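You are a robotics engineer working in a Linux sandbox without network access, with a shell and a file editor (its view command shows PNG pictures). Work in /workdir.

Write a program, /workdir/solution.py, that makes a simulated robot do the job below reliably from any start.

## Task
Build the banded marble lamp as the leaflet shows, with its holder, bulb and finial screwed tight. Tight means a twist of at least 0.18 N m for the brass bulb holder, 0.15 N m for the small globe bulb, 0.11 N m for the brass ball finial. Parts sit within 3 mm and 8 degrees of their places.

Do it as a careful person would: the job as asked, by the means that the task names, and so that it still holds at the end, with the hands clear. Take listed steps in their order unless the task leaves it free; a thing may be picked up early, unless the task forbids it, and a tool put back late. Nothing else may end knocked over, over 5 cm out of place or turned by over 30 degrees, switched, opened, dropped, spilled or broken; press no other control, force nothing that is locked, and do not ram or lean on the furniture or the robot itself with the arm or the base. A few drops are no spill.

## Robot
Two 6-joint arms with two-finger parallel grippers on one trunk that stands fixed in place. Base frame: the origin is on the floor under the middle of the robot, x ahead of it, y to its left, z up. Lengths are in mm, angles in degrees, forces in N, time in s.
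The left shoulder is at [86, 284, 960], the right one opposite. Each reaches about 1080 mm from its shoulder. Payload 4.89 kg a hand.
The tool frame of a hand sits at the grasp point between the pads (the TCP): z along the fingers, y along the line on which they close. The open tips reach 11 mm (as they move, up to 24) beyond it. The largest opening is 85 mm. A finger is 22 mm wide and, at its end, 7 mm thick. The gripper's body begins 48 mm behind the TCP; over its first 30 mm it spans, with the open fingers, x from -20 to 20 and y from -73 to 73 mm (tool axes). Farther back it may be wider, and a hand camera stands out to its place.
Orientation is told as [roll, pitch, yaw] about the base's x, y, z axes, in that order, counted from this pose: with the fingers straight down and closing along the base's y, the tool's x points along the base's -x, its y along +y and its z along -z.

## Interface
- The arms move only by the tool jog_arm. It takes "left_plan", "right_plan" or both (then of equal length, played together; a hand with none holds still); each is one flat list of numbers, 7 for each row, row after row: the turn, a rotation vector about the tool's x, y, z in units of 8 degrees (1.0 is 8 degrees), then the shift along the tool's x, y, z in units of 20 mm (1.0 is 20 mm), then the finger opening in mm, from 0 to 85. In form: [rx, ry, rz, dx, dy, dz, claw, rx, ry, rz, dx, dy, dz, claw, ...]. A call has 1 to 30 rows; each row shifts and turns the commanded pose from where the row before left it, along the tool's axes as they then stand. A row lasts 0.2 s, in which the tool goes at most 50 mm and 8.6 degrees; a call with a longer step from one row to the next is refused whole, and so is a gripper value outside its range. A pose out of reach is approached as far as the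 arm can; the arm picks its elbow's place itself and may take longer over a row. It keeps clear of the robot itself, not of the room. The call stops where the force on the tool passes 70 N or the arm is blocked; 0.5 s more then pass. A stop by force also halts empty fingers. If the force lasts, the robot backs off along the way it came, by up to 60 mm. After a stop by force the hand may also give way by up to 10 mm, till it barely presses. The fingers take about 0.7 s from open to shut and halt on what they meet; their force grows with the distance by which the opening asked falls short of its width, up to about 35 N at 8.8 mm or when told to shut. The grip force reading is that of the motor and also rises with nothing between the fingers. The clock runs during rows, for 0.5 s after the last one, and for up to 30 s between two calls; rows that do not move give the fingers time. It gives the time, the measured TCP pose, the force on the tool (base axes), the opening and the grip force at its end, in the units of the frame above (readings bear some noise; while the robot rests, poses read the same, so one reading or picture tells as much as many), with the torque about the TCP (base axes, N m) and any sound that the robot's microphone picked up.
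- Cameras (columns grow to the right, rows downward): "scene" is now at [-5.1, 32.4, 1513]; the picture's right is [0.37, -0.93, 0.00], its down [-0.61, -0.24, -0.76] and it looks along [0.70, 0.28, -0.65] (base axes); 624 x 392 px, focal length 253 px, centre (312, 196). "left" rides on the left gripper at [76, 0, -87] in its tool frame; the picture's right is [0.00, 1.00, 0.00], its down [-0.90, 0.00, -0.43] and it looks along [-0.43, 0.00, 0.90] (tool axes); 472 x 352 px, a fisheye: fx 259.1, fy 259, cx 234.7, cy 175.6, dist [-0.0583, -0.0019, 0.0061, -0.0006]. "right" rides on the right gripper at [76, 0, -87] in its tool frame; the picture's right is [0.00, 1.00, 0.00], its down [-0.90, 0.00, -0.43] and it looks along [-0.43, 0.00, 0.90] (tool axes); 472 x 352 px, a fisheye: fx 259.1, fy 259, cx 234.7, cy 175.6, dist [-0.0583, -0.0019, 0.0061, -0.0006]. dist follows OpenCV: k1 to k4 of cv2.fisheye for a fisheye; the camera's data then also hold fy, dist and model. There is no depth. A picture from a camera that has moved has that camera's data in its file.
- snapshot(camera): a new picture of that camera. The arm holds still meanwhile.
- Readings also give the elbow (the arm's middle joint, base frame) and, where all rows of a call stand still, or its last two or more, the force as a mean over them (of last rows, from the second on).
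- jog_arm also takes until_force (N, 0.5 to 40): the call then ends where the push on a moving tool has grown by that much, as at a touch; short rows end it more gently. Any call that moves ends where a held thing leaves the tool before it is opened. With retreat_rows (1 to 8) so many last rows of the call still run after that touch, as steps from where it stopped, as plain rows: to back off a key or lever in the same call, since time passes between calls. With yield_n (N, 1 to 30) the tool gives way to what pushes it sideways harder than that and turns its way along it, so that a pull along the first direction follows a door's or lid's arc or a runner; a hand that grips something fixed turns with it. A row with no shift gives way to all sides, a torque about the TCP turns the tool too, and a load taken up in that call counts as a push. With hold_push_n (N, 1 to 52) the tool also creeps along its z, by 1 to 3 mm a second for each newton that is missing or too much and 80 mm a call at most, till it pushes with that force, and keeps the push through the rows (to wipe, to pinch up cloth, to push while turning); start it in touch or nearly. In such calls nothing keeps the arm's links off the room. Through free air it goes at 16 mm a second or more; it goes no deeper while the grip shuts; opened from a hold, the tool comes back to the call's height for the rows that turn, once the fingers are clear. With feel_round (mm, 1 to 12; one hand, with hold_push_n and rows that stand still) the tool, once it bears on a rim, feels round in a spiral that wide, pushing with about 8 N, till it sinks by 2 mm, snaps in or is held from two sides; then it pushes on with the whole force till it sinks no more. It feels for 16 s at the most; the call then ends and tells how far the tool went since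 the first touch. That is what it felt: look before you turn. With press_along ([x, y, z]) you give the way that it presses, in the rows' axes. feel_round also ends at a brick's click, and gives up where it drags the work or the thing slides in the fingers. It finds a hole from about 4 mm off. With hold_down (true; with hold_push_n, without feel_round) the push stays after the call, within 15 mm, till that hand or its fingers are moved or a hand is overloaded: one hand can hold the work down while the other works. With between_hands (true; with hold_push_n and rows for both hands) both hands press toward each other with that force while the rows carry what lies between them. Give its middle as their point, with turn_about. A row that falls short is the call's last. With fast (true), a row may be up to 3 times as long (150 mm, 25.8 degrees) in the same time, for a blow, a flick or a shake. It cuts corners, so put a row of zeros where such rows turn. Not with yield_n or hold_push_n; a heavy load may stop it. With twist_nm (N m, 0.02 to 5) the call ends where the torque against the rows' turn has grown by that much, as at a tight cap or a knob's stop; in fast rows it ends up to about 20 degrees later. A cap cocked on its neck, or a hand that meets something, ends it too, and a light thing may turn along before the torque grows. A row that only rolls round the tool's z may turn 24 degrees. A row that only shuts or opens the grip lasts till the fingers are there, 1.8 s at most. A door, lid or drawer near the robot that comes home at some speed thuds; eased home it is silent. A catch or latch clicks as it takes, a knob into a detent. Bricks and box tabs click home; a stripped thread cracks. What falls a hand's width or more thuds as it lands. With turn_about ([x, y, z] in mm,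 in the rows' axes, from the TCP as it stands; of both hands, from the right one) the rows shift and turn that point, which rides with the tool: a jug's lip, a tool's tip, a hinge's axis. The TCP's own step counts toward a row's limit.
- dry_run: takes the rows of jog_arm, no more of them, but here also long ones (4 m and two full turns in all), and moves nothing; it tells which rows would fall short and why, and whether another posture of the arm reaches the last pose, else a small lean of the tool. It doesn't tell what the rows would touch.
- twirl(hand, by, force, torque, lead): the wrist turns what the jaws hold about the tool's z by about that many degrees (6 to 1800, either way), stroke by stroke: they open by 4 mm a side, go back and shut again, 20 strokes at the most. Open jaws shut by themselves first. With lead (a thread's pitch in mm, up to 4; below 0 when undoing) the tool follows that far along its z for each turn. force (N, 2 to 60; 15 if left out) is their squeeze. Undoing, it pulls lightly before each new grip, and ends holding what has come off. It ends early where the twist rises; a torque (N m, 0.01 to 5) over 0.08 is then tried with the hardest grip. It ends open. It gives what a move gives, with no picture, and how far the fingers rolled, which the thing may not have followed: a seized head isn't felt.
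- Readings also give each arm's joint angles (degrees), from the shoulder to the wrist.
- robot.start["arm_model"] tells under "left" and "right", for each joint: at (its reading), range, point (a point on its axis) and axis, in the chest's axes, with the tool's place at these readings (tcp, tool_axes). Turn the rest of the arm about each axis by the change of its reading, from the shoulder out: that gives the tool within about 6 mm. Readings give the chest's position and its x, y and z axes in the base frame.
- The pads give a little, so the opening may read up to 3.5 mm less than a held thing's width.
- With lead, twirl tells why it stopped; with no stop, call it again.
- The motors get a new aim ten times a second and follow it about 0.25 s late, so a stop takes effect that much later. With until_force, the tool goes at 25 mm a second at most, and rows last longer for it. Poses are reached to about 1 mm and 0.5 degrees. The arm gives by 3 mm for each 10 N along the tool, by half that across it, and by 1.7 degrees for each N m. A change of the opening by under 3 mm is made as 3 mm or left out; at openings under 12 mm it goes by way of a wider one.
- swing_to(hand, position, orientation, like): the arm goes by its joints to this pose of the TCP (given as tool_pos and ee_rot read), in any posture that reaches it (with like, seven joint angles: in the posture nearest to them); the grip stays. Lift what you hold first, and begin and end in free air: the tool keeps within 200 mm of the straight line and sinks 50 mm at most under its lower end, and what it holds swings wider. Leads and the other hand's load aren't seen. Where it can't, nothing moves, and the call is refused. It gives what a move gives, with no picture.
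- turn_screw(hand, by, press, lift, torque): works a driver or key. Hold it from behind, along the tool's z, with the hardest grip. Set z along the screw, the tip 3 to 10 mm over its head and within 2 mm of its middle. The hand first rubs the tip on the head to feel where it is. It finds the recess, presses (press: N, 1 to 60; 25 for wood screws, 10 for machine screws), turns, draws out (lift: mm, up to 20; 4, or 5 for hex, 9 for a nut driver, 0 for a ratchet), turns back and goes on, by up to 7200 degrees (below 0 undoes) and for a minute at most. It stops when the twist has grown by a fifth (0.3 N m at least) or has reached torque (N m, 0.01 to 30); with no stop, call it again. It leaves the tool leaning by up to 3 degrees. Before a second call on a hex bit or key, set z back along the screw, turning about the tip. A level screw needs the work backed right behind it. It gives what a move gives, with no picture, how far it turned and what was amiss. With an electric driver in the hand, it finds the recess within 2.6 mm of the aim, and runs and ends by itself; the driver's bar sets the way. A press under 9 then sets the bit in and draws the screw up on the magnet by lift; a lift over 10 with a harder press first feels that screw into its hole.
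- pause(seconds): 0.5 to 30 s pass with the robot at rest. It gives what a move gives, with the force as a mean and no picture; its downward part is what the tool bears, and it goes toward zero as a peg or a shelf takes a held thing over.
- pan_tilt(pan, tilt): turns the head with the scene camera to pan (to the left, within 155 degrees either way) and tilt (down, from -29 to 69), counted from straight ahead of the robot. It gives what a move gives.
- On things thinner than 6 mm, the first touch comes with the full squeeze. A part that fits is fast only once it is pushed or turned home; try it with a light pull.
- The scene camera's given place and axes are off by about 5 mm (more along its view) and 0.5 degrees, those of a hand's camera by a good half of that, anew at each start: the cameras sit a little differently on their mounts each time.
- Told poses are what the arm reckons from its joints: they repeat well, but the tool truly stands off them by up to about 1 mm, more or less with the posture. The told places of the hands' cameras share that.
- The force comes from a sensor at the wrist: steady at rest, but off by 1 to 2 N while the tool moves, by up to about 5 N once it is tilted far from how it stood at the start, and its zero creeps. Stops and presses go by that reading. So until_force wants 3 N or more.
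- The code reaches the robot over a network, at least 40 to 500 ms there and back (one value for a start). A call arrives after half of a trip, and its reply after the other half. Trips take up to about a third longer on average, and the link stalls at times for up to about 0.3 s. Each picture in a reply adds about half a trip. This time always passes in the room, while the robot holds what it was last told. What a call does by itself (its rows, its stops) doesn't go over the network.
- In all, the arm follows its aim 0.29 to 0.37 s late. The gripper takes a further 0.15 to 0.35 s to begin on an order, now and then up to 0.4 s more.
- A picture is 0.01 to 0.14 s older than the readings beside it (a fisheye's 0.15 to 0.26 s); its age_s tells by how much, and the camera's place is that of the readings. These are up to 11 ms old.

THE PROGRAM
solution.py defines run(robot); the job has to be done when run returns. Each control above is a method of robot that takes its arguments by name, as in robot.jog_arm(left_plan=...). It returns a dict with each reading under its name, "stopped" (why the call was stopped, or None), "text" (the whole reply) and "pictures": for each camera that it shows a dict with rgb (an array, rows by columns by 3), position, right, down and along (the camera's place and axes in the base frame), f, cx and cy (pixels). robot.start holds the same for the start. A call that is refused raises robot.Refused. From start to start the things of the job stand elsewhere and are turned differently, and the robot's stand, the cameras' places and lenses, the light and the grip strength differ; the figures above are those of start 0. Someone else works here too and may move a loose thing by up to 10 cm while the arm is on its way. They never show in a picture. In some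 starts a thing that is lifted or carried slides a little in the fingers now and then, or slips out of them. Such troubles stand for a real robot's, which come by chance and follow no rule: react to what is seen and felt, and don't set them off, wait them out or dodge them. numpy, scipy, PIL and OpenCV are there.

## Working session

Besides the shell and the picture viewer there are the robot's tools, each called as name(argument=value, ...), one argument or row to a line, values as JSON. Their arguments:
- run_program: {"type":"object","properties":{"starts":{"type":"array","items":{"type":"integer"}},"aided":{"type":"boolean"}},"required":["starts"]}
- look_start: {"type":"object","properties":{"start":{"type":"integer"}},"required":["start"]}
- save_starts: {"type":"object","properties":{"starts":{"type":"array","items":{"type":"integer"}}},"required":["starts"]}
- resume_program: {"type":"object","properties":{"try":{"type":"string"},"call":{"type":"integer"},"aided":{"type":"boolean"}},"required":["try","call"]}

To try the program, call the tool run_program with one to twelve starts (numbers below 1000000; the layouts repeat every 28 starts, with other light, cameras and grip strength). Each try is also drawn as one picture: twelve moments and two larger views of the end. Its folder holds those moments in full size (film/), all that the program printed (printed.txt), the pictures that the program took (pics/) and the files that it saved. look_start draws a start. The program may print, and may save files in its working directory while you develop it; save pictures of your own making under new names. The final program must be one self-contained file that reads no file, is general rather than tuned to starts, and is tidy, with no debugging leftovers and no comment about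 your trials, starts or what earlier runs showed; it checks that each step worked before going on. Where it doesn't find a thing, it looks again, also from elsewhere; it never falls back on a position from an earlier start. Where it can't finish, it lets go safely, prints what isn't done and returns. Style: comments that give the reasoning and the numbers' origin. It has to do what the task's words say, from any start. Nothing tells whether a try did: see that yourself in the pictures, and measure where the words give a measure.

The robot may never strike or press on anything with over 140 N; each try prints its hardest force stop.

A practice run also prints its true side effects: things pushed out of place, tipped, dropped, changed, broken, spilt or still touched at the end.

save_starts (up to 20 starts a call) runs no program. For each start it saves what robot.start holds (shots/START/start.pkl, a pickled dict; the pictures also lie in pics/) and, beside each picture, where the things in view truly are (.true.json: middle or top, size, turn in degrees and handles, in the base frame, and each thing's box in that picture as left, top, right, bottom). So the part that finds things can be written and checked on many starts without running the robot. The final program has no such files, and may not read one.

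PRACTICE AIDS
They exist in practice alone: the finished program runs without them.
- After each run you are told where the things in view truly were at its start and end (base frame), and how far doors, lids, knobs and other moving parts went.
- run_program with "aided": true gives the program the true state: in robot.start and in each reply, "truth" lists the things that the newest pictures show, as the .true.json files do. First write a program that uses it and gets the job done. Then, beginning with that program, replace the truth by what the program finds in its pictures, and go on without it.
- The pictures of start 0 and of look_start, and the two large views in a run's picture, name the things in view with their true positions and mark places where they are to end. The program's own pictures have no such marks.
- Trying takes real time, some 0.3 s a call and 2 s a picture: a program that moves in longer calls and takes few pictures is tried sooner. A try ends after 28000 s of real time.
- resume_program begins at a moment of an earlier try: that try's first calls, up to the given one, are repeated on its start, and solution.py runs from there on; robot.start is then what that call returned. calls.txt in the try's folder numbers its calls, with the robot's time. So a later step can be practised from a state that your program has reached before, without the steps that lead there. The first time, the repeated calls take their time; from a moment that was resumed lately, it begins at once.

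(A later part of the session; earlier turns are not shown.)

```bash
cd /workdir; cat src/10_geom.py src/20_parts.py
```

```text
import functools
import itertools

import cv2
import numpy as np
from scipy.spatial import ConvexHull
from scipy.spatial.distance import cdist
from scipy.spatial.transform import Rotation

cv2.setNumThreads(1)

# ======================================================================================
# Geometry. Lengths are in mm, angles in degrees, poses are 4 x 4 matrices.
# ======================================================================================

X, Y, UP = np.eye(3)
TABLE = 740.0  # height of the bench top above the floor


def unit(v):
    v = np.asarray(v, float)
    return v / (np.sqrt((v * v).sum(-1, keepdims=True)) + 1e-12)


def cross(a, b):
    """Cross product along the last axis, without np.cross's overhead."""
    return a[..., [1, 2, 0]] * b[..., [2, 0, 1]] - a[..., [2, 0, 1]] * b[..., [1, 2, 0]]


def turn(axis, degrees):
    return cv2.Rodrigues(np.radians(degrees) * np.asarray(axis, float))[0]


def turn_vector(R):
    return Rotation.from_matrix(R).as_rotvec(degrees=True)


def angle(a, b):
    return np.degrees(np.arccos(np.clip(unit(a) @ unit(b), -1, 1)))


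def heading(degrees):
    return np.array([np.cos(np.radians(degrees)), np.sin(np.radians(degrees)), 0.0])


def bearing(v):
    return np.degrees(np.arctan2(v[1], v[0]))


def pose(p=(0, 0, 0), R=np.eye(3)):
    T = np.eye(4)
    T[:3, :3], T[:3, 3] = R, p
    return T


def inverse(T):
    return pose(-T[:3, :3].T @ T[:3, 3], T[:3, :3].T)


def place(T, points):
    return np.asarray(points, float) @ T[:3, :3].T + T[:3, 3]


def shifted(T, by):
    return pose(T[:3, 3] + by, T[:3, :3])


def turned(T, R, about):
    """T turned by R (base axes) about a point."""
    return pose(about + R @ (T[:3, 3] - about), R @ T[:3, :3])


def align(a, b):
    """The least rotation that takes direction a to direction b."""
    axis = cross(unit(a), unit(b))
    return turn(unit(axis) if axis @ axis > 1e-12 else X, angle(a, b))


def line(a, b, spacing, ends=False):
    """Evenly spaced points on a segment, with or without its ends."""
    a, b = np.asarray(a, float), np.asarray(b, float)
    n = max(1, int(round(np.linalg.norm(b - a) / spacing)))
    t = np.linspace(0, 1, n + 1) if ends else (np.arange(n) + 0.5) / n
    return a + t[:, None] * (b - a)


def circle(n):
    a = (np.arange(n) + 0.5) * 2 * np.pi / n
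    return np.column_stack([np.cos(a), np.sin(a), np.zeros(n)])


class Solid:
    """A convex body, kept as the planes that bound it."""

    def __init__(self, corners):
        self.corners = np.asarray(corners, float)
        self.planes = np.unique(ConvexHull(self.corners).equations.round(4), axis=0)
        self.middle = (self.corners.min(0) + self.corners.max(0)) / 2
        self.radius = np.linalg.norm(self.corners - self.middle, axis=1).max()

    def distance(self, points):
        """Signed distance; a little too small beyond edges, which errs on the safe side."""
        return (self.planes[:, :3] @ points.T + self.planes[:, 3:]).max(0)

    def hides(self, points, eye, grow):
        """Which of the sight lines from the points to the eye pass through the body."""
        at_point = self.planes[:, :3] @ points.T + (self.planes[:, 3:] - grow)
        at_eye = self.planes[:, :3] @ eye + (self.planes[:, 3] - grow)
        t = at_point / (at_point - at_eye[:, None] + 1e-9)
        facing = at_eye > 0
        # A line is inside after crossing the last plane turned from the eye, till it crosses one facing it.
        enter = np.where(at_point[~facing] > 0, t[~facing], 0).max(0, initial=0)
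        leave = np.where(at_point[facing] > 0, -1, t[facing]).min(0, initial=1)
        return enter < leave


class Shape:
    """A thing as a union of convex solids, with the contours that a camera sees of it."""

    def __init__(self, spacing):
        self.spacing = spacing  # between contour samples
        self.solids, self.opaque, self.skin = [], [], []
        self.creases, self.tubes, self.balls = [], [], []

    def solid(self, corners, skin, opaque=True):
        self.solids.append(Solid(corners))
        if opaque:
            self.opaque.append(self.solids[-1])
        self.skin.append(skin)
        return self

    def crease(self, a, b, normal, other_normal):
        tangent = unit(np.subtract(b, a))
        self.creases += [np.r_[p, tangent, normal, other_normal] for p in line(a, b, self.spacing)]

    def ring(self, radius, z, face, at=(0, 0), rim=True):
        """A circle on a face that looks up (face = 1) or down (-1); a rim is seen from the side too."""
        for d in circle(max(10, int(2 * np.pi * radius / self.spacing))):
            self.creases.append(np.r_[np.r_[at, z] + radius * d, cross(UP, d), face * UP, d if rim else face * UP])
        return self

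    def block(self, low, high, z0, z1, at=(0, 0), hole=0.0):
        """A box or a tapered block: low and high are its (x, y) sizes at z0 and z1."""
        signs = np.array([[1, 1], [-1, 1], [-1, -1], [1, -1]]) / 2
        lower = np.column_stack([signs * low + at, np.full(4, z0)])
        upper = np.column_stack([signs * high + at, np.full(4, z1)])
        sides = [unit(cross(lower[(i + 1) % 4] - lower[i], upper[i] - lower[i])) for i in range(4)]
        skin = []
        for i in range(4):
            j = (i + 1) % 4
            for a, b, n, m in ((lower[i], lower[j], -UP, sides[i]), (upper[i], upper[j], UP, sides[i]),
                               (lower[i], upper[i], sides[i], sides[i - 1])):
                self.crease(a, b, n, m)
                skin.append(line(a, b, max(8.0, self.spacing), ends=True))
            for z, face in ((z0, -UP), (z1, UP)) if hole else ():
                self.crease(np.r_[signs[i] * hole, z], np.r_[signs[j] * hole, z], face, face)
        return self.solid(np.vstack([lower, upper]), np.vstack(skin))

    def cylinder(self, radius, z0, z1, at=(0, 0), ends=(-1, 1), opaque=True, top_radius=None):
        radii = (radius, radius if top_radius is None else top_radius)
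        a, b = np.r_[at, z0], np.r_[at, z1]
        for face in ends:
            self.ring(radii[face > 0], z1 if face > 0 else z0, face, at)
        self.tubes += [np.r_[p, UP, np.interp(p[2], (z0, z1), radii), side] for p in line(a, b, self.spacing) for side in (-1, 1)]
        rim = circle(max(8, int(radius * 0.6)))
        skin = [line(a + radii[0] * d, b + radii[1] * d, 12.0, ends=True) for d in rim]
        return self.solid(np.vstack([a + radii[0] * circle(16), b + radii[1] * circle(16)]), np.vstack(skin), opaque)

    def wire(self, points, radius):
        for a, b in zip(np.array(points[:-1], float), np.array(points[1:], float)):
            self.tubes += [np.r_[p, unit(b - a), radius, side] for p in line(a, b, self.spacing) for side in (-1, 1)]
            section = radius * circle(6) @ align(UP, (b - a) * np.sign(b[2] - a[2] + 1e-9)).T
            self.solid(np.vstack([a + section, b + section]), line(a, b, 6.0, ends=True))
        return self

    def ball(self, radius, z):
        self.balls += [np.r_[0, 0, z, radius, d[:2]] for d in circle(int(2 * np.pi * radius / self.spacing))]
        levels = np.radians([-85, -60, -30, 0, 30, 60, 85])
        corners = np.vstack([radius * np.cos(e) * circle(12) + (z + radius * np.sin(e)) * UP for e in levels])
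        return self.solid(corners, corners[::2])

    def done(self):
        self.skin = np.unique(np.vstack(self.skin).round(2), axis=0)
        self.creases = np.array(self.creases).reshape(-1, 12)
        self.tubes = np.array(self.tubes).reshape(-1, 8)
        self.balls = np.array(self.balls).reshape(-1, 6)
        self.corners = np.vstack([s.corners for s in self.solids])
        self.middle = (self.corners.min(0) + self.corners.max(0)) / 2
        self.radius = np.linalg.norm(self.corners - self.middle, axis=1).max()
        # Points a few millimetres under the surface: no bench can show where they are.
        half = np.ptp(self.corners, axis=0) / 2
        core = self.middle + (self.skin - self.middle) * np.maximum(1 - 5 / half, 0.3)
        core = core[self.distance(core) < -1]
        self.core = core[np.random.default_rng(0).permutation(len(core))[:30]]
        return self

    def distance(self, points):
        return np.min([s.distance(points) for s in self.solids], axis=0)

    def contours(self, eyes, every=1):
        """Contour samples for K eye points: points, tangents (K x N x 3) and which face the eye."""
        eyes = eyes[:, None, :]
        c = self.creases[::every]
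        sight = eyes - c[:, :3]
        # A face at under 6 degrees of grazing shows no edge of its own.
        least = 0.1 * np.sqrt((sight * sight).sum(-1))
        facing = [np.maximum((sight * c[:, 6:9]).sum(-1), (sight * c[:, 9:]).sum(-1)) > least]
        points, tangents = [np.broadcast_to(c[:, :3], sight.shape)], [np.broadcast_to(c[:, 3:6], sight.shape)]
        if len(self.tubes):
            t = self.tubes[::every | 1]  # an odd stride keeps both sides
            sight = eyes - t[:, :3]
            across = sight - (sight * t[:, 3:6]).sum(-1, keepdims=True) * t[:, 3:6]
            away = np.sqrt((across * across).sum(-1, keepdims=True)) + 1e-6
            s = np.minimum(t[:, 6:7] / away, 1)
            normal = (s * across + np.sqrt(1 - s * s) * t[:, 7:] * cross(t[:, 3:6], across)) / away
            points.append(t[:, :3] + t[:, 6:7] * normal)
            tangents.append(np.broadcast_to(t[:, 3:6], sight.shape))
            facing.append(away[..., 0] > t[:, 6] + 0.15 * np.sqrt((sight * sight).sum(-1)))
        if len(self.balls):
            b = self.balls[::every]
            sight = eyes - b[:, :3]
            away = np.sqrt((sight * sight).sum(-1, keepdims=True))
            first = unit(cross(sight, np.array([0.01, 0.02, 1.0])))
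            outward = b[:, 4:5] * first + b[:, 5:6] * cross(sight / away, first)
            s = np.minimum(b[:, 3:4] / away, 1)
            points.append(b[:, :3] + b[:, 3:4] * (s * sight / away + np.sqrt(1 - s * s) * outward))
            tangents.append(cross(sight / away, outward))
            facing.append(np.ones(sight.shape[:2], bool))
        return np.concatenate(points, 1), np.concatenate(tangents, 1), np.concatenate(facing, 1)


# ======================================================================================
# The kit. Sizes are measured on the parts; each frame has z up as the part is fitted
# and its origin in the middle of its underside.
# ======================================================================================

HOLE = 13.0  # the square hole in the blocks, bands and saddle
SLAB, SHOULDER, ROD_TOP = 22.0, 146.0, 163.0  # the foot: top of its slab, square rod, threaded tip
SLEEVE_X, SADDLE_PLATE, SLEEVE_TOP = 35.0, 6.0, 24.0
HARP_WIRE = [(35, 0), (35, 18), (42, 48), (42, 74), (35, 96), (21, 107), (8, 110)]
HARP_HUB, HARP_TOP = (103.0, 115.0), 130.0
SHADE_RADIUS, SHADE_HEIGHT, WASHER = 75.0, 108.0, (99.0, 102.0)
BOARD, PEG_SEAT = 8.0, 18.0
GLOBE, KNOB = 49.5, 26.5  # centres of the bulb's globe and the finial's ball
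CUP_X, SOCKET_X = -60.0, 45.0


def make_shapes():
    saddle = Shape(3).block((82, 32), (82, 32), 0, SADDLE_PLATE, hole=HOLE)
    harp = Shape(3).cylinder(11, *HARP_HUB).cylinder(3, HARP_HUB[1], HARP_TOP, ends=(1,))
    stand = Shape(7).block((190, 60), (190, 60), 0, BOARD).cylinder(13.5, BOARD, 30, (CUP_X, 0), ends=(1,))
    for side in (-1, 1):
        saddle.cylinder(6, SADDLE_PLATE, SLEEVE_TOP, (side * SLEEVE_X, 0), ends=(1,))
        harp.wire([(side * x, 0, z) for x, z in HARP_WIRE], 2.0)
        stand.cylinder(7, BOARD, 26, (SOCKET_X + side * SLEEVE_X, 0), ends=(1,))
    shade = Shape(6).cylinder(SHADE_RADIUS, 0, SHADE_HEIGHT, opaque=False).cylinder(13, *WASHER, ends=(1,))
    for k in range(3):
        shade.wire([r * heading(120 * k) + 100.5 * UP for r in (14, 72)], 1.5)
    # The leaflet is an A3 card that leans back by 25 degrees on a prop; its face looks along -x.
    leaflet, face = Shape(12), np.array([(125, -210, 269), (0, -210, 0), (0, 210, 0), (125, 210, 269)], float)
    for a, b in zip(face, face[1:]):
        leaflet.crease(a, b, unit([-269, 0, 125]), unit([-269, 0, 125]))
    leaflet.solid(np.vstack([face, face[1:3] + 200 * X]), np.vstack([line(face[i - 1], face[i], 15) for i in range(4)]))
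    foot = Shape(4).block((110, 110), (110, 110), 0, SLAB).block((12, 12), (12, 12), SLAB, SHOULDER)
    shapes = {
        'foot': foot.cylinder(5, SHOULDER, ROD_TOP, ends=(1,)),
        'short block': Shape(3).block((56, 56), (40, 40), 0, 32, hole=HOLE),
        'band': Shape(3).block((43, 43), (43, 43), 0, 6, hole=HOLE),
        'thin block': Shape(3).block((40, 40), (40, 40), 0, 12, hole=HOLE),
        'tall block': Shape(3).block((40, 40), (52, 52), 0, 44, hole=HOLE),
        'saddle': saddle,
        'holder': Shape(2.5).cylinder(15, 0, 40),
        'bulb': Shape(2.5).cylinder(7, 0, 18, ends=(-1,)).cylinder(8, 18, 30, ends=(), top_radius=12).ball(22.4, GLOBE),
        'finial': Shape(2).cylinder(10, 0, 12).ball(13.3, KNOB),
        'harp': harp,
        'shade': shade,
        'leaflet': leaflet,
        'peg board': Shape(8).block((330, 60), (330, 60), 0, BOARD),
        'stand': stand.ring(7.3, 30, 1, (CUP_X, 0), rim=False),
    }
    return {name: shape.done() for name, shape in shapes.items()}


SHAPES = make_shapes()


class Thing:
    def __init__(self, kind, T, level=True):
        self.kind, self.T, self.shape = kind, T, SHAPES[kind]
        self.level = level  # it lies flat on a known height, so only x, y and yaw are open
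        self.score = 0.0

    @property
    def middle(self):
        return place(self.T, self.shape.middle)
```

```bash
cd /workdir; cat src/30_cam.py
```

```text
# ======================================================================================
# The gripper's shape, for sight lines and for clearance. It is a parallel linkage, so
# the fingertips advance as it shuts.
# ======================================================================================

PAD_HALF, PAD_LENGTH = 11.0, 37.5
CAMERA = pose((76.3, 0, -86.6), turn(Y, -25.48) @ turn(UP, 90))  # as told, in the tool frame


def fingertip(opening):
    """How far the tips reach beyond the TCP (measured by touching the bench)."""
    return float(np.interp(opening, [0, 12, 30, 43, 56, 70, 85], [24.4, 24.5, 23.8, 22.6, 20.1, 16.5, 11.3]))


def slab(half_x, outline):
    """Corners of a (y, z) outline drawn out along the tool's x."""
    return np.array([(x, y, z) for x in (-half_x, half_x) for y, z in outline], float)


def bar(a, b, radius):
    """Outline of a link between two pivots."""
    return [np.add(end, radius * d[:2]) for end in (a, b) for d in circle(6)]


def finger_parts(opening):
    """Corners of each finger's pad, its back, its knuckle and its two links."""
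    w, tip = opening / 2, fingertip(opening)
    root = tip - PAD_LENGTH
    inner, outer = (w + 7.7, tip - 44.5), (w + 25.7, tip - 51)
    crank = np.interp(opening, [0, 43, 85], [55, 61, 62]), np.interp(opening, [0, 43, 85], [-63, -74, -87])
    parts = [slab(PAD_HALF, [(w, tip), (w + 7, tip), (w + 7, root), (w, root)]),
             slab(7.5, [(w + 7, tip - 6), (w + 11.5, tip - 8), (w + 14, root - 4), (w + 7, root - 4)]),
             slab(7.5, bar(inner, outer, 7.5)),
             slab(19.5, bar(inner, (13.2, -77), 6.5)),
             slab(13.5, bar(outer, crank, 7.5))]
    return parts + [corners * [1, -1, 1] for corners in parts]


PALM = slab(20.0, [(-20, -48), (20, -48), (42, -78), (42, -102), (-42, -102), (-42, -78)])


@functools.cache
def gripper(opening):
    return [Solid(corners) for corners in finger_parts(opening) + [PALM]]


# ======================================================================================
# Pictures from the hand cameras
# ======================================================================================

EDGE_SLOPE = 7.0  # grey levels per pixel that make half an edge; grain gives about 2


class Mount:
    """How a camera truly sits against its told pose, and its true focal length against the told one."""

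    def __init__(self):
        self.error = np.zeros(7)  # shift, turn vector (camera axes) and zoom in per cent
        self.T = np.eye(4)

    def correct(self, step):
        self.error = self.error + step
        self.T = pose(self.error[:3], turn(self.error[3:6], 1))


class View:
    """One picture, with the tool's pose and opening when it was taken."""

    def __init__(self, picture, side, tool, opening, mount):
        self.side, self.tool, self.opening = side, tool, opening
        self.mount = mount  # shared by all views of this camera, and refined in place
        self.focal = np.array([picture['f'], picture['fy']])
        self.centre = np.array([picture['cx'], picture['cy']])
        self.dist = np.asarray(picture['dist'])
        self.rgb = picture['rgb']
        self.size = np.array(self.rgb.shape[1::-1])
        # Brightness and two colour differences. Colour counts more, because it marks the
        # parts' outlines on the green bench while shadows and highlights change brightness.
        mix = np.array([[0.3, 0.4, 0.3], [2.0, -2.0, 0.0], [0.0, 0.9, -0.9]], np.float32)
        self.image = cv2.GaussianBlur(self.rgb.astype(np.float32) @ mix.T, (0, 0), 0.7)
        self.hand = gripper(round(opening))

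    @property
    def T(self):
        return self.tool @ CAMERA @ self.mount.T

    def project(self, points, T=None):
        """Pixels of base-frame points, by OpenCV's fisheye model."""
        T = self.T if T is None else T
        p = (points - T[:3, 3]) @ T[:3, :3]
        off = np.sqrt(p[..., 0] ** 2 + p[..., 1] ** 2) + 1e-9
        theta = np.minimum(np.arctan2(off, p[..., 2]), 1.5)
        k, t2 = self.dist, theta * theta
        scale = theta * (1 + t2 * (k[0] + t2 * (k[1] + t2 * (k[2] + t2 * k[3])))) / off
        return p[..., :2] * scale[..., None] * self.focal * (1 + self.mount.error[6] / 100) + self.centre

    def within(self, pixels, border=3):
        """Inside the frame and inside the lens's image circle (265 px)."""
        radius = np.sqrt(((pixels - self.centre) ** 2).sum(-1))
        return (pixels > border).all(-1) & (pixels < self.size - 1 - border).all(-1) & (radius < 262 - border)

    def sample(self, image, pixels):
        flat = pixels.reshape(len(pixels), -1, 2).astype(np.float32)
        values = cv2.remap(image, flat, None, cv2.INTER_LINEAR, borderMode=cv2.BORDER_REPLICATE)
        return values.reshape(pixels.shape[:-1] + image.shape[2:])

    def open(self):
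        """Mask of the pixels that show the room, not the gripper or the lens's dark corners."""
        hand = np.zeros(self.rgb.shape[:2], np.uint8)
        for solid in self.hand:
            cv2.fillConvexPoly(hand, cv2.convexHull(self.project(place(self.tool, solid.corners)).astype(np.int32)), 1)
        pixels = np.stack(np.meshgrid(*map(np.arange, self.size)), -1)
        return ((cv2.dilate(hand, np.ones((13, 13))) == 0) & self.within(pixels)).astype(np.uint8)

    def green(self):
        """1 where a pixel shows the bench, lit or shaded, and 0 elsewhere."""
        rgb = cv2.GaussianBlur(self.rgb.astype(np.float32), (0, 0), 0.8)
        tint = (rgb[..., 1] - rgb[..., 0]) / (rgb[..., 1] + rgb[..., 0] + 20)
        # Each picture has its own colour cast, so the bench in it sets the scale.
        bench = np.median(np.r_[tint[(tint > 0.05) & (rgb[..., 1] > 60)], 0.09])
        return np.clip((tint / np.float32(bench) - 0.35) / 0.3, 0, 1)

    def behind_hand(self, points, grow):
        hidden = np.zeros(len(points), bool)
        near = np.flatnonzero(self.sample(self.open, self.project(points)) == 0) if len(points) else ()
        if len(near):
            to_tool = inverse(self.tool)
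            points, eye = place(to_tool, points[near]), place(to_tool, self.T[:3, 3])
            hidden[near] = np.any([solid.hides(points, eye, grow) for solid in self.hand], axis=0)
        return hidden

    def behind(self, points, things):
        eye, hidden = self.T[:3, 3], np.zeros(len(points), bool)
        rays = unit(points - eye)
        for thing in things:
            to_it = thing.middle - eye
            near = np.flatnonzero(rays @ to_it > np.sqrt(max(to_it @ to_it - thing.shape.radius ** 2, 0)))
            if len(near):
                local = inverse(thing.T)
                for solid in thing.shape.solids:
                    hidden[near] |= solid.hides(place(local, points[near]), place(local, eye), 1.0)
        return hidden

    def contour(self, thing, others=()):
        """The thing's visible contour: base-frame points and their tangents."""
        eye = place(inverse(thing.T), self.T[:3, 3])
        points, tangents, keep = (a[0] for a in thing.shape.contours(eye[None]))
        points, tangents = points[keep], tangents[keep]
        keep = self.within(self.project(place(thing.T, points)))
        points, tangents = points[keep], tangents[keep]
        keep = np.ones(len(points), bool)
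        if len(thing.shape.solids) > 1:
            for solid in thing.shape.opaque:
                keep &= ~solid.hides(points, eye, -0.4)
        points, tangents = place(thing.T, points[keep]), tangents[keep] @ thing.T[:3, :3].T
        keep = ~self.behind_hand(points, 0.8) & ~self.behind(points, [t for t in others if t is not thing])
        return points[keep], tangents[keep]

    def edges(self, points, tangents, reach, half=EDGE_SLOPE):
        """Look across the contour for the nearest strong edge, up to reach pixels away.

        Returns the pixels found, the contour's normals there and each edge's strength (0 to 1).
        """
        pixels = self.project(points)
        along = unit(self.project(points + 0.5 * tangents) - pixels)
        normals = along[:, ::-1] * [1, -1]
        steps = np.arange(-np.ceil(reach) - 1.5, np.ceil(reach) + 1.6, 0.5)
        grid = (pixels[:, None, None] + steps[:, None, None] * normals[:, None, None]
                + np.array([-1.2, 0, 1.2])[:, None] * along[:, None, None])
        profile = self.sample(self.image, grid).mean(2)
        slope = np.sqrt(((profile[:, 2:] - profile[:, :-2]) ** 2).sum(-1))
        left, middle, right, steps = slope[:, :-2], slope[:, 1:-1], slope[:, 2:], steps[2:-2]
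        strength = middle ** 2 / (middle ** 2 + half ** 2)
        merit = strength * ((middle >= left) & (middle >= right)) * np.exp(-(steps / reach) ** 2)
        best = np.arange(len(points)), merit.argmax(1)
        bend = np.minimum(left[best] - 2 * middle[best] + right[best], -1e-6)
        offset = steps[best[1]] + 0.25 * np.clip((left[best] - right[best]) / bend, -1, 1)
        return pixels + offset[:, None] * normals, normals, strength[best] * (merit[best] > 0)


# ======================================================================================
# Fitting shapes to pictures
# ======================================================================================

# How far a pose may be off, as spreads of its shift and its turn about the base axes.
RESTING = (20, 20, 0.02, 0.02, 0.02, 20)  # on a known level: only x, y and yaw are open
FREE = (20, 20, 10, 15, 15, 20)


def edge_equations(view, points, targets, normals):
    """Distances (px) from projected points to their edges, and their gradients in the base frame."""
    T = view.T
    pixels = view.project(points[:, None] + np.vstack([np.zeros(3), 0.1 * np.eye(3)]), T)
    slopes = ((pixels[:, 1:] - pixels[:, :1]) * normals[:, None]).sum(-1) / 0.1
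    return ((targets - pixels[:, 0]) * normals).sum(-1), slopes


def twist_rows(points, slopes, about):
    return np.hstack([slopes, np.radians(cross(points - about, slopes))])


def fit(group, views, others=(), spread=RESTING, reaches=(5, 3, 2, 1.2), frame=None):
    """Move things as one body till their contours lie on the pictures' edges (robust Gauss-Newton).

    The spread holds along the axes and about the origin of frame; by default these are the
    base axes and the first thing's middle.
    """
    frame = pose(group[0].middle) if frame is None else frame
    axes = np.kron(np.eye(2), frame[:3, :3])
    prior, moved = axes @ np.diag(1 / np.square(spread, dtype=float)) @ axes.T, np.zeros(6)
    for reach in reaches:
        found = []
        for view, thing in itertools.product(views, group):
            points, tangents = view.contour(thing, others)
            if len(points):
                found.append((view, thing, place(inverse(thing.T), points), *view.edges(points, tangents, reach)))
        for _ in range(2):
            H, g, about = prior.copy(), -prior @ moved, frame[:3, 3] + moved[:3]
            for view, thing, local, targets, normals, strength in found:
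                points = place(thing.T, local)
                miss, slopes = edge_equations(view, points, targets, normals)
                rows = twist_rows(points, slopes, about)
                weight = strength / (1 + (2 * miss / reach) ** 2) ** 2
                H += (rows.T * weight) @ rows
                g += rows.T @ (weight * miss)
            step = np.linalg.solve(H, g)
            moved += step
            for thing in group:
                thing.T = shifted(turned(thing.T, turn(step[3:], 1), about), step[:3])
    return support(group, views, others)


def support(group, views, others=()):
    """The share of the visible contour that lies on an edge, or None if too little of it is in view."""
    marks = [np.zeros(0)]
    for view, thing in itertools.product(views, group):
        points, tangents = view.contour(thing, others)
        if len(points):
            targets, _, strength = view.edges(points, tangents, 1.5)
            marks.append(strength * np.exp(-0.5 * ((targets - view.project(points)) ** 2).sum(-1)))
    marks = np.concatenate(marks)
    return marks.mean() if len(marks) >= 12 else None


def pad_outline():
    """The front edges of the wide-open pads in the tool frame, where a true camera shows them."""
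    near, far, inner, outer, tip = 10.0, -9.0, 42.1, 49.9, 9.5
    ends = [((near, inner + 1.5, tip), (near, outer - 0.5, tip)),
            ((near - 2, inner, tip), (far + 2, inner, tip)),
            ((far, inner, tip - 2), (far, inner, tip - 28)),
            ((near, outer, tip - 2), (near, outer, tip - 8))]
    samples = np.array([np.r_[p, unit(np.subtract(b, a))] for a, b in ends for p in line(a, b, 1.5)])
    samples = np.vstack([samples, samples * [1, -1, 1, 1, -1, 1]])
    return samples[:, :3], samples[:, 3:]


MOUNT_SPREAD = (3, 3, 3, 0.3, 0.3, 0.3, 0.4)


def calibrate(things, views, reaches=(5, 3, 2, 1.5)):
    """Fit the things and both cameras' mounts together.

    The things fix the mounts at bench distance; the pads, whose place is known, fix them close up.
    """
    mounts = list({id(view.mount): view.mount for view in views}.values())
    first = 6 * len(things)
    spread = np.concatenate([RESTING if thing.level else FREE for thing in things] + [MOUNT_SPREAD] * len(mounts))
    pads = pad_outline()
    for reach in reaches:
        found = []
        for view in views:
            for i, thing in enumerate(things):
                if np.linalg.norm(view.T[:3, 3] - thing.middle) < 520:
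                    points, tangents = view.contour(thing, things)
                    if len(points):
                        found.append((view, i, place(inverse(thing.T), points), reach, *view.edges(points, tangents, reach)))
            if view.opening > 84:
                points, tangents = place(view.tool, pads[0]), pads[1] @ view.tool[:3, :3].T
                found.append((view, None, points, 2.5 * reach, *view.edges(points, tangents, 2.5 * reach, 60)))
        for _ in range(2):
            H = np.diag(1 / spread ** 2)
            g = -H @ np.concatenate([np.zeros(first)] + [mount.error for mount in mounts])
            for view, i, points, scale, targets, normals, strength in found:
                T = view.T
                points = points if i is None else place(things[i].T, points)
                miss, slopes = edge_equations(view, points, targets, normals)
                rows = np.column_stack([-twist_rows(place(inverse(T), points), slopes @ T[:3, :3], 0),
                                        ((targets - view.centre) * normals).sum(-1) / 100])
                index = first + 7 * mounts.index(view.mount) + np.arange(7)
                if i is not None:
                    rows, index = np.hstack([twist_rows(points, slopes, things[i].middle), rows]), np.r_[6 * i + np.arange(6), index]
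                weight = strength / (1 + (2 * miss / scale) ** 2) ** 2
                H[np.ix_(index, index)] += (rows.T * weight) @ rows
                g[index] += rows.T @ (weight * miss)
            step = np.linalg.solve(H, g)
            for thing, change in zip(things, step[:first].reshape(-1, 6)):
                thing.T = shifted(turned(thing.T, turn(change[3:], 1), thing.middle), change[:3])
            for mount, change in zip(mounts, step[first:].reshape(-1, 7)):
                mount.correct(change)
```

```bash
cd /workdir; cat src/40_find.py
```

```text
# ======================================================================================
# Finding things: all views are laid over each other on level planes above the bench.
# An edge adds up only on the plane at its true height.
# ======================================================================================

CELL, LEVEL = 2.5, 4.0  # grid pitch across and between the planes
GRID_LOW, GRID_SIZE = np.array([500.0, -520.0]), (288, 592)  # what the two arms can reach of the bench


def cell_of(points):
    return np.round((np.asarray(points)[..., :2] - GRID_LOW) / CELL).astype(int)


def disc(radius):
    return cv2.getStructuringElement(cv2.MORPH_ELLIPSE, (2 * int(radius / CELL) + 1,) * 2)


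class Ground:
    def __init__(self, views):
        self.views, self.levels = views, {}
        seen, green = np.zeros((2,) + GRID_SIZE, np.float32)
        for view, (pixels, weight) in zip(views, self.laid(6.0)):
            seen += weight
            green += weight * view.sample(view.green, pixels)
        # A cell is bare if a third of its views show green: the others may be looking past a thing.
        self.bare = (green > 0.17 * seen + 0.05).astype(np.uint8)
        self.bench = np.zeros(GRID_SIZE, np.uint8)
        count, labels, stats, _ = cv2.connectedComponentsWithStats(cv2.erode(self.bare, disc(5)))
        if count > 1:
            largest = (labels == 1 + stats[1:, cv2.CC_STAT_AREA].argmax()).astype(np.uint8)
            cv2.fillConvexPoly(self.bench, cv2.convexHull(cv2.findNonZero(largest)), 1)

    def laid(self, height):
        """For each view: the pixel of every cell on this plane, and how much that view counts there."""
        axes = [low + CELL * (4 * np.arange(n // 4) + 1.5) for low, n in zip(GRID_LOW, GRID_SIZE)]
        points = np.stack(np.meshgrid(*axes, [TABLE + height], indexing='ij'), -1)[:, :, 0]
        for view in self.views:
            nearness = np.minimum(400 / np.linalg.norm(points - view.T[:3, 3], axis=-1), 1) ** 3
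            pixels, nearness = (cv2.resize(a.astype(np.float32), GRID_SIZE[::-1]) for a in (view.project(points), nearness))
            yield pixels, nearness * cv2.remap(view.open, pixels, None, cv2.INTER_NEAREST)

    def edges(self, level):
        """Mean edge on a plane: its size is the strength, its phase twice the normal's angle."""
        if level not in self.levels:
            total, seen = np.zeros(GRID_SIZE + (2,), np.float32), np.full(GRID_SIZE, 0.3, np.float32)
            channels = np.ones((1, 3), np.float32)
            for view, (pixels, weight) in zip(self.views, self.laid(level * LEVEL)):
                image = view.sample(view.image, pixels)
                gx, gy = (cv2.Sobel(image, -1, *order, scale=1 / 8) for order in ((0, 1), (1, 0)))
                xx, yy, xy = (cv2.transform(a * b, channels) for a, b in ((gx, gx), (gy, gy), (gx, gy)))
                share = weight / (xx + yy + EDGE_SLOPE ** 2)
                total[..., 0] += share * (xx - yy)
                total[..., 1] += share * 2 * xy
                seen += weight
            self.levels[level] = (total / seen[..., None]).view(np.complex64).ravel()
        return self.levels[level]

    def covered(self, but=()):
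        """Cells of the bench that are not bare, leaving out the footprints of some things."""
        cells = cv2.dilate(1 - self.bare, disc(8)) & self.bench
        for thing in but:
            cv2.fillConvexPoly(cells, cv2.convexHull(cell_of(place(thing.T, thing.shape.corners))[:, ::-1].astype(np.int32)), 0)
        return cells

    def match(self, shape, T, cells):
        """How well the shape's outline from above lies on edges, with its middle over each cell."""
        points, tangents, keep = (a[0] for a in shape.contours(place(inverse(T), [5000 * UP])))
        points, tangents = place(T, points[keep]), tangents[keep] @ T[:3, :3].T
        # Steep lines belong to no plane, and the planes are only kept for low things and rims.
        keep = (abs(tangents[:, 2]) < 0.7) & ((points[:, 2] < TABLE + 62) | (abs(tangents[:, 2]) < 0.05))
        keep = np.flatnonzero(keep)[::max(1, keep.sum() // 40)]
        offsets = np.round(points[keep, :2] / CELL).astype(int) @ [GRID_SIZE[1], 1]
        phases = -np.exp(-2j * np.arctan2(tangents[keep, 1], tangents[keep, 0])).astype(np.complex64)
        # Each direction counts alike, so that a long board is also placed by its short ends.
        weights = 1 / (np.maximum(np.outer(phases, phases.conj()).real, 0) ** 2).sum(1)
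        phases *= weights / weights.sum()
        levels = np.round((points[keep, 2] - TABLE) / LEVEL).astype(int)
        total = np.zeros(len(cells), np.complex64)
        for offset, phase, level in zip(offsets, phases, levels):
            total += self.edges(level).take(cells + offset, mode='clip') * phase
        score, inside = total.real.copy(), place(T, shape.core)
        inside = inside[inside[:, 2] < TABLE + 50][:8 if shape.radius < 60 else None]
        if len(inside) and len(shape.opaque) == len(shape.solids):
            offsets = np.round(inside[:, :2] / CELL).astype(int) @ [GRID_SIZE[1], 1]
            score -= 0.7 * self.bare.take(cells + offsets[:, None], mode='clip').mean(0)
        return score

    def guesses(self, kind, rests, mask, count):
        """The best distinct poses for a kind of thing, its middle somewhere on the mask."""
        shape, cells, found = SHAPES[kind], np.flatnonzero(mask), []
        for rest in rests if len(cells) else ():
            # Yaw steps move the outline's far ends by about two cells.
            reach = np.linalg.norm(place(rest.T, shape.corners)[:, :2], axis=1).max()
            for yaw in np.arange(0, rest.period, np.degrees(2.2 * CELL / reach)):
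                T = turned(rest.T, turn(UP, yaw), np.zeros(3))
                score = self.match(shape, T, cells)
                for _ in range(min(count, 4)):
                    best = score.argmax()
                    at = np.divmod(cells[best], GRID_SIZE[1])
                    found.append((score[best], shifted(T, np.r_[GRID_LOW + CELL * np.array(at), 0]), rest))
                    score[(abs(cells // GRID_SIZE[1] - at[0]) < 7) & (abs(cells % GRID_SIZE[1] - at[1]) < 7)] = -1
        kept = []
        for score, T, rest in sorted(found, key=lambda f: -f[0]):
            guess = Thing(kind, T, rest.level)
            if all(np.linalg.norm(guess.middle - other.middle) > 12 or np.trace(T[:3, :3].T @ other.T[:3, :3]) < 2.5
                   for other in kept):
                guess.score = score
                kept.append(guess)
                if len(kept) == count:
                    break
        return kept


class Rest:
    """A way of lying: which way in the thing is up, on what height, and after what yaw it repeats."""

    def __init__(self, kind, up, period, height=0.0, level=True):
        shape, R = SHAPES[kind], align(up, UP)
        lowest = (shape.corners @ R.T)[:, 2].min()
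        self.T = pose(np.r_[-(R @ shape.middle)[:2], TABLE + height - lowest], R)
        self.period, self.level = period, level  # level: it lies flat on a known height


def tipped(degrees, toward=X):
    return turn(cross(UP, toward), degrees) @ UP


def leaning(kind, directions, angles=(12, 23, 34)):
    return [Rest(kind, tipped(a, toward), 360, level=False) for toward in directions for a in angles]


# How things are expected to lie, and then how else they may lie, as after a fall.
USUAL_RESTS = {
    'leaflet': [Rest('leaflet', UP, 360)],
    'peg board': [Rest('peg board', UP, 180)],
    'stand': [Rest('stand', UP, 360)],
    'foot': [Rest('foot', UP, 90)],
    'shade': [Rest('shade', UP, 1)],
    'short block': [Rest('short block', UP, 90)],
    'tall block': [Rest('tall block', UP, 90)],
    'thin block': [Rest('thin block', UP, 90)],
    'band': [Rest('band', UP, 90, height) for height in (PEG_SEAT, 0)],
    'saddle': [Rest('saddle', UP, 180), Rest('saddle', UP, 180, 11, level=False)] + leaning('saddle', (X, Y)),
    'holder': [Rest('holder', X, 180)],
    'bulb': [Rest('bulb', tipped(a), 360, level=a == 78) for a in (78, 95, 114)],
    'finial': [Rest('finial', tipped(83), 360)],
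}
ODD_RESTS = {
    'saddle': [Rest('saddle', UP, 180, BOARD, level=False)] + leaning('saddle', (X, Y)),
    'bulb': [Rest('bulb', tipped(a), 360, level=False) for a in (95, 114)],
}


def best_views(thing, views, count=5):
    """The views that show most of the thing, and show it largest."""
    core, worth = place(thing.T, thing.shape.core), {}
    for view in views:
        share = (view.within(view.project(core)) & ~view.behind_hand(core, 2)).mean()
        if share > 0.25:
            worth[view] = share / np.linalg.norm(view.T[:3, 3] - thing.middle)
    return sorted(worth, key=worth.get, reverse=True)[:count]


def looks(thing, views, others=()):
    """Over the thing's visible area: the share of bench green, and how yellow it is."""
    green, yellow = [], []
    for view in views:
        points = place(thing.T, thing.shape.core)
        points = points[view.within(view.project(points))]
        points = points[~view.behind_hand(points, 2) & ~view.behind(points, [t for t in others if t is not thing])]
        if len(points):
            pixels = view.project(points)
            red, _, blue = view.sample(view.rgb, pixels).astype(float).T
            green += list(view.sample(view.green, pixels))
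            yellow += list((red - blue) / (red + blue + 20))
    return (np.mean(green), np.mean(yellow)) if green else (0.0, 0.0)


MARBLE = ('short block', 'tall block', 'thin block', 'bulb')
LEAST_YELLOW = {'band': 0.12, 'holder': 0.15, 'finial': 0.15, 'saddle': 0.05}  # flat brass may glare white
LARGE = ('leaflet', 'peg board', 'stand', 'foot', 'shade')
KIT = LARGE + ('short block', 'tall block', 'thin block', 'thin block', 'band', 'band', 'band', 'saddle', 'holder', 'bulb', 'finial')
TRUSTED = 0.42  # right poses score 0.5 to 0.85; wrong ones that nothing else rules out stay under 0.4


def merit(thing, views, others):
    """Edge support, less what speaks against it: bench showing through, or the wrong colour."""
    share = support([thing], views, others)
    if share is None:
        return None
    green, yellow = looks(thing, views, others)
    if thing.kind in ('shade', 'harp'):  # the bench shows through these anyway
        return share
    off_colour = yellow - 0.08 if thing.kind in MARBLE else LEAST_YELLOW.get(thing.kind, -1) - yellow
    return share - 1.5 * max(green - 0.04, 0) - 3 * max(off_colour, 0)


def settle(thing, views, others):
    """Fit a loose thing to the views and score it."""
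    views = best_views(thing, views)
    if thing.kind == 'shade':
        turn_spokes(thing, views[:2], others)
    fit([thing], views, others, RESTING if thing.level else FREE)
    thing.score = merit(thing, views, others)
    return thing.score


def turn_spokes(shade, views, others):
    trials = [Thing('shade', shade.T @ pose(R=turn(UP, yaw))) for yaw in range(0, 120, 5)]
    others = [thing for thing in others if thing is not shade]
    shade.T = max(trials, key=lambda trial: support([trial], views, others) or 0).T


def overlap(a, b):
    """How deep two things reach into each other."""
    if np.linalg.norm(a.middle - b.middle) > a.shape.radius + b.shape.radius:
        return -np.inf
    return max(-q.shape.distance(place(inverse(q.T) @ p.T, np.vstack([p.shape.skin, p.shape.core]))).min()
               for p, q in ((a, b), (b, a)))


def missing(things):
    kinds = list(KIT)
    for thing in things:
        if thing.kind in kinds:
            kinds.remove(thing.kind)
    return kinds


def search(ground, things, kinds, rests):
    """Add to things those of the kinds that the views show, the surest first."""
    guesses = []
    for kind in dict.fromkeys(kinds):
        # Bands and the saddle may lie on something flat, and the saddle may cover a thin block.
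        shared = {'band': ('peg board',), 'saddle': ('peg board', 'stand', 'thin block'), 'thin block': ('saddle',)}
        mask = ground.covered([thing for thing in things if thing.kind not in shared.get(kind, ())])
        if kind in ('leaflet', 'shade'):  # their middles may show bench, or lie beyond it
            mask = cv2.dilate(mask, disc(70))
            mask[::2] = mask[:, ::2] = 0
        guesses += ground.guesses(kind, rests.get(kind, ()), mask, 3 if kind in LARGE else 2 + 2 * kinds.count(kind))
    guesses = [guess for guess in guesses if settle(guess, ground.views, things) is not None]
    for guess in sorted(guesses, key=lambda g: -g.score - 0.05 * g.level):
        if guess.kind in missing(things) and all(overlap(guess, thing) < 3.5 for thing in things):
            # Scored again, since what was accepted meanwhile may hide a part of it.
            if (settle(guess, ground.views, things) or 0) > TRUSTED:
                things.append(guess)


def take_stock(ground, things):
    """Look for whatever of the kit is not among things."""
    for kind in LARGE:
        if kind in missing(things):
            search(ground, things, [kind], USUAL_RESTS)
    # Each round leaves less bench unexplained, and so fewer false leads for the next.
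    for _ in range(3):
        search(ground, things, [kind for kind in missing(things) if kind not in LARGE], USUAL_RESTS)
```

```bash
cd /workdir; cat src/50_reach.py src/60_arm.py
```

```text
# ======================================================================================
# Reach and clearance. The link lengths are those of robot.start["arm_model"]; the right
# arm is the left one mirrored.
# ======================================================================================

SIDES = ('left', 'right')
SHOULDER_AT = np.array([60.0, 420.0, 960.0])
UPPER_ARM, FOREARM, WRIST_ASIDE, WRIST_AHEAD, HAND = 425.0, 392.0, 134.0, 100.0, 242.0
# Inside the told ranges by a few degrees, and away from a stretched elbow or a straight wrist.
JOINTS_LOW = np.array([-120, -85, 16, -60, 22, -171])
JOINTS_HIGH = np.array([120, 105, 155, 265, 158, 171])
MIRROR = {'left': np.eye(4), 'right': np.diag([1.0, -1, 1, 1])}


def shoulder(side):
    return place(MIRROR[side], SHOULDER_AT)


def joints(side, T):
    """Joint angles for a tool pose, elbow up, or None if the arm cannot take it."""
    T = MIRROR[side] @ T @ MIRROR[side]
    x, z = T[:3, 0], T[:3, 2]
    wrist = T[:3, 3] - HAND * z - SHOULDER_AT
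    out = np.hypot(wrist[0], wrist[1])
    if out < 2 * WRIST_ASIDE:
        return None
    swing = bearing(wrist) + np.degrees(np.arcsin(WRIST_ASIDE / out))
    ahead = heading(swing)
    lean = np.arctan2(-z @ ahead, -z[2])
    link = np.cos(lean) * ahead - np.sin(lean) * UP
    wrist = wrist - WRIST_AHEAD * link
    a, b = wrist @ ahead, wrist[2]
    cosine = (a * a + b * b - UPPER_ARM ** 2 - FOREARM ** 2) / (2 * UPPER_ARM * FOREARM)
    if abs(cosine) > 1:
        return None
    bend = np.arccos(cosine)
    lift = np.arctan2(a, b) - np.arctan2(FOREARM * np.sin(bend), UPPER_ARM + FOREARM * cosine)
    sway = np.arccos(np.clip(-z @ heading(swing + 90), -1, 1))
    q = np.r_[-swing, np.degrees([lift, bend, lift + bend - lean, sway, np.arctan2(x @ cross(z, link), -x @ link)])]
    return q if (q >= JOINTS_LOW).all() and (q <= JOINTS_HIGH).all() else None


def posture(side, q):
    """The tool's pose at these joint angles, and the arm's axis from the elbow to the gripper."""
    ahead, aside = heading(-q[0]), heading(90 - q[0])
    lift, bend, back, sway, roll = np.radians(q[1:])
    lean = lift + bend - back
    link = np.cos(lean) * ahead - np.sin(lean) * UP
    z = -np.sin(sway) * (np.sin(lean) * ahead + np.cos(lean) * UP) - np.cos(sway) * aside
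    x = np.sin(roll) * cross(z, link) - np.cos(roll) * link
    elbow = SHOULDER_AT + UPPER_ARM * (np.sin(lift) * ahead + np.cos(lift) * UP)
    forearm_end = elbow + FOREARM * (np.sin(lift + bend) * ahead + np.cos(lift + bend) * UP)
    first = forearm_end - WRIST_ASIDE * aside
    second = first + WRIST_AHEAD * link
    T = pose(second + HAND * z, np.column_stack([x, cross(z, x), z]))
    # Each wrist housing juts out beyond its joint.
    bones = np.array([(elbow, forearm_end), (forearm_end + 10 * aside, first), (first - 15 * link, second),
                      (second - 20 * z, second + 105 * z)])
    spine = bones[:, :1] + np.linspace(0, 1, 9)[:, None] * (bones[:, 1:] - bones[:, :1])
    return MIRROR[side] @ T @ MIRROR[side], place(MIRROR[side], spine.reshape(-1, 3))


def strain(q):
    """A cost that grows as the arm nears a stretch, a straight wrist or the end of its roll."""
    return max(0, 40 - q[2]) / 12 + max(0, abs(q[4] - 90) - 45) / 15 + max(0, abs(q[5]) - 155) / 15


def box(low, high):
    return np.array(list(itertools.product(*zip(low, high))), float)


ARM_RADIUS = 52.0  # the wrist housings' 42 mm and a margin


class Hand:
    """The whole hand at one opening. Parts farther from the fingertips get more margin."""

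    def __init__(self, opening):
        body = np.vstack([39 * circle(12) + z * UP for z in (-92, -150)])
        bulk = [body, box((-60, -22, -125), (-30, 22, -82)), box((66, -14, -118), (99, 14, -82)),
                box((30, -12, -130), (90, 12, -110))]
        solids = gripper(opening) + [Solid(corners) for corners in bulk]
        margins = [0, 0, 1, 2, 2] * 2 + [2] + [3] * len(bulk)
        most = max(len(solid.planes) for solid in solids)
        self.planes = np.array([np.resize(solid.planes, (most, 4)) - [0, 0, 0, margin] for solid, margin in zip(solids, margins)])
        self.corners = np.vstack([solid.corners for solid in solids])
        self.margins = np.concatenate([[margin] * len(solid.corners) for solid, margin in zip(solids, margins)])

    def distance(self, points):
        points = points[(abs(points - [15, 0, -60]) < [115, 110, 120]).all(1)]
        if not len(points):
            return 30.0
        return (self.planes[..., :3] @ points.T + self.planes[..., 3:]).max(1).min()


hand_at = functools.cache(Hand)


def hand_gap(T, opening, things):
    """The room between the hand and the bench or the nearest thing, counted up to 30 mm."""
    hand = hand_at(round(opening))
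    corners, centre = place(T, hand.corners), place(T, (15, 0, -60))
    gap = min(30.0, (corners[:, 2] - hand.margins).min() - TABLE)
    for thing in things:
        if np.linalg.norm(thing.middle - centre) < thing.shape.radius + 140:
            near = np.linalg.norm(corners - thing.middle, axis=1) < thing.shape.radius + 15
            if near.any():
                gap = min(gap, (thing.shape.distance(place(inverse(thing.T), corners[near])) - hand.margins[near]).min())
            gap = min(gap, hand.distance(place(inverse(T) @ thing.T, thing.shape.skin)))
    return gap


def arm_gap(spine, things):
    over_bench = spine[spine[:, 0] > GRID_LOW[0]]
    gap = over_bench[:, 2].min(initial=np.inf) - TABLE
    for thing in things:
        near = spine[np.linalg.norm(spine - thing.middle, axis=1) < thing.shape.radius + ARM_RADIUS + 15]
        if len(near):
            near = place(inverse(thing.T), near)
            # Wide faces have no skin points, and planes alone misjudge corners: ask both.
            gap = min(gap, cdist(near, thing.shape.skin).min(), 1.4 * thing.shape.distance(near).min())
    return gap - ARM_RADIUS


def load_gap(load, things):
    """The room between a carried thing and the others."""
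    return min([30.0] + [-overlap(load, thing) for thing in things])


def free(side, T, opening, things, margin):
    """Whether the arm reaches the pose and everything of it stays that far from the things."""
    q = joints(side, T)
    return q is not None and hand_gap(T, opening, things) >= margin and arm_gap(posture(side, q)[1], things) >= 0


def between(a, b, step=np.inf, degrees=np.inf):
    """Poses on the straight way from a to b, b included, no farther apart than given."""
    by, spin = b[:3, 3] - a[:3, 3], turn_vector(b[:3, :3] @ a[:3, :3].T)
    n = int(max(1, np.ceil(np.linalg.norm(by) / step), np.ceil(np.linalg.norm(spin) / degrees)))
    return [pose(a[:3, 3] + by * k / n, turn(spin, k / n) @ a[:3, :3]) for k in range(1, n + 1)]


def raised(side, T, height):
    """The pose lifted to a height, drawn toward the shoulder as far as the reach demands."""
    inward = unit((shoulder(side) - T[:3, 3]) * [1, 1, 0])
    for pull in range(0, 260, 20):
        higher = shifted(T, max(0, height - T[2, 3]) * UP + pull * inward)
        if joints(side, higher) is not None:
            return higher
    return None


def sweep(side, a, b):
    """Poses from a to b with the joints turning evenly, so that the roll never passes its stop."""
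    qa, qb = joints(side, a), joints(side, b)
    n = int(max(1, np.ceil(abs(qb - qa).max() / 8), np.ceil(np.linalg.norm(b[:3, 3] - a[:3, 3]) / 25)))
    poses = []
    for t in np.arange(1, n + 1) / n:
        T = posture(side, qa + t * (qb - qa))[0]
        straight = pose(a[:3, 3] + t * (b[:3, 3] - a[:3, 3]), T[:3, :3])
        poses.append(straight if joints(side, straight) is not None else T)
    return poses


def route(side, start, goal, opening, things, other_spine, load=None):
    """A way through free air: up, across at the lowest height that clears everything, and down.

    load is the carried thing's kind and its pose in the tool frame.
    """
    def room(T):
        q = joints(side, T)
        if q is None:
            return -np.inf
        spine = posture(side, q)[1]
        gap = min(hand_gap(T, opening, things), arm_gap(spine, things) + 10, cdist(spine, other_spine).min() - 130)
        if load is not None:
            carried = Thing(load[0], T @ load[1])
            gap = min(gap, load_gap(carried, things), place(carried.T, carried.shape.corners)[:, 2].min() - TABLE)
        return gap

    ends = [(T[:3, 3], room(T)) for T in (start, goal)]

    def passes(poses):
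        # Fast moves cut corners, hence 15 mm; near its ends a way need be no better than they are.
        return all(room(T) >= min([15.0] + [gap - 2 + 0.1 * np.linalg.norm(T[:3, 3] - p) for p, gap in ends
                                            if np.isfinite(gap)]) for T in poses[1::2] + poses[::2])

    lowest = min(start[2, 3], goal[2, 3])
    for height in np.r_[lowest, np.arange(max(start[2, 3], goal[2, 3]), 1290, 35)]:
        up, over = raised(side, start, height), raised(side, goal, height)
        if up is not None and over is not None:
            poses = between(start, up, 20) + sweep(side, up, over) + between(over, goal, 20)
            if passes(poses):
                return poses
    return None


# ======================================================================================
# Moving the arms
# ======================================================================================

class Trouble(Exception):
    """Something did not go as planned; the robot takes stock and tries the step anew."""


class Link:
    """The robot's controls and its latest readings."""

    def __init__(self, robot):
        self.robot, self.reading = robot, robot.start

    def call(self, control, **arguments):
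        try:
            self.reading = getattr(self.robot, control)(**arguments)
        except self.robot.Refused as refusal:
            raise Trouble(f'{control} was refused: {refusal}') from None
        return self.reading['stopped']


ROW_SHIFT, ROW_TURN = 48.0, 8.3  # just under a row's limits
TOUCH = 5.0  # N: clear of the force sensor's 1 to 2 N of error while moving


class Arm:
    def __init__(self, link, side):
        self.link, self.side, self.mount = link, side, Mount()
        self.opening = min(85.0, self.width)  # as asked
        self.held, self.in_hand = None, None  # the carried thing, and its pose in the tool frame

    @property
    def tool(self):
        reading = self.link.reading
        R = Rotation.from_euler('xyz', reading[self.side + '_ee_rot'], degrees=True).as_matrix()
        return pose(reading[self.side + '_tool_pos'], R @ np.diag([-1, 1, -1]))

    @property
    def width(self):
        return self.link.reading[self.side + '_grip_width']

    @property
    def force(self):
        return np.array(self.link.reading[self.side + '_contact_force'])

    @property
    def spine(self):
        """Points along the arm and the hand."""
        T, spine = posture(self.side, np.delete(self.link.reading[self.side + '_joint angles'], 2))
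        return np.vstack([spine, place(T, [(0, 0, -80), (0, 0, -20), (60, 0, -100)])])

    def play(self, rows, **options):
        """Run rows of [turn in degrees, shift in mm]; returns why they were stopped, if they were."""
        for first in range(0, len(rows), 30):
            plan = [float(v) for row in rows[first:first + 30] for v in (*row[:3] / 8, *row[3:] / 20, self.opening)]
            stopped = self.link.call('jog_arm', **{self.side + '_plan': plan}, **options)
            if self.held is not None:
                self.held.T = self.tool @ self.in_hand
            if stopped:
                return stopped
        return None

    def rows(self, poses, step, degrees):
        """Rows through the poses, from where the tool is measured to be."""
        rows, at = [], self.tool
        for k, T in enumerate(poses):
            ahead = inverse(at) @ poses[min(k + 1, len(poses) - 1)]
            if 0 < k < len(poses) - 2 and np.linalg.norm(ahead[:3, 3]) < step and np.linalg.norm(turn_vector(ahead[:3, :3])) < degrees:
                continue  # the next pose is still within one row
            for T in between(at, T, step, degrees):
                change, at = inverse(at) @ T, T
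                rows.append(np.r_[turn_vector(change[:3, :3]), change[:3, 3]])
        return rows

    def follow(self, poses, step=ROW_SHIFT, rest=1):
        """Move through free air; rest is the number of still rows at the end, for the arm to settle."""
        stopped = self.play(self.rows(poses, step, ROW_TURN) + [np.zeros(6)] * rest)
        if stopped:
            raise Trouble(f'the {self.side} arm was stopped: {stopped}')

    def feel(self, T, force=TOUCH, step=5.0):
        """Move straight and slowly till something is touched; returns how far short of T it ended."""
        way = unit(T[:3, 3] - self.tool[:3, 3])
        stopped = self.play(self.rows([T], step, 2.0), until_force=force)
        if stopped and 'as much as was asked' not in stopped:
            raise Trouble(f'the {self.side} arm was stopped: {stopped}')
        return (T[:3, 3] - self.tool[:3, 3]) @ way

    def fingers(self, opening):
        self.opening = opening
        self.play([np.zeros(6)] * 3)

    def look(self):
        picture = self.link.robot.snapshot(camera=self.side)['pictures'][self.side]
        return View(picture, self.side, self.tool, self.width, self.mount)
```

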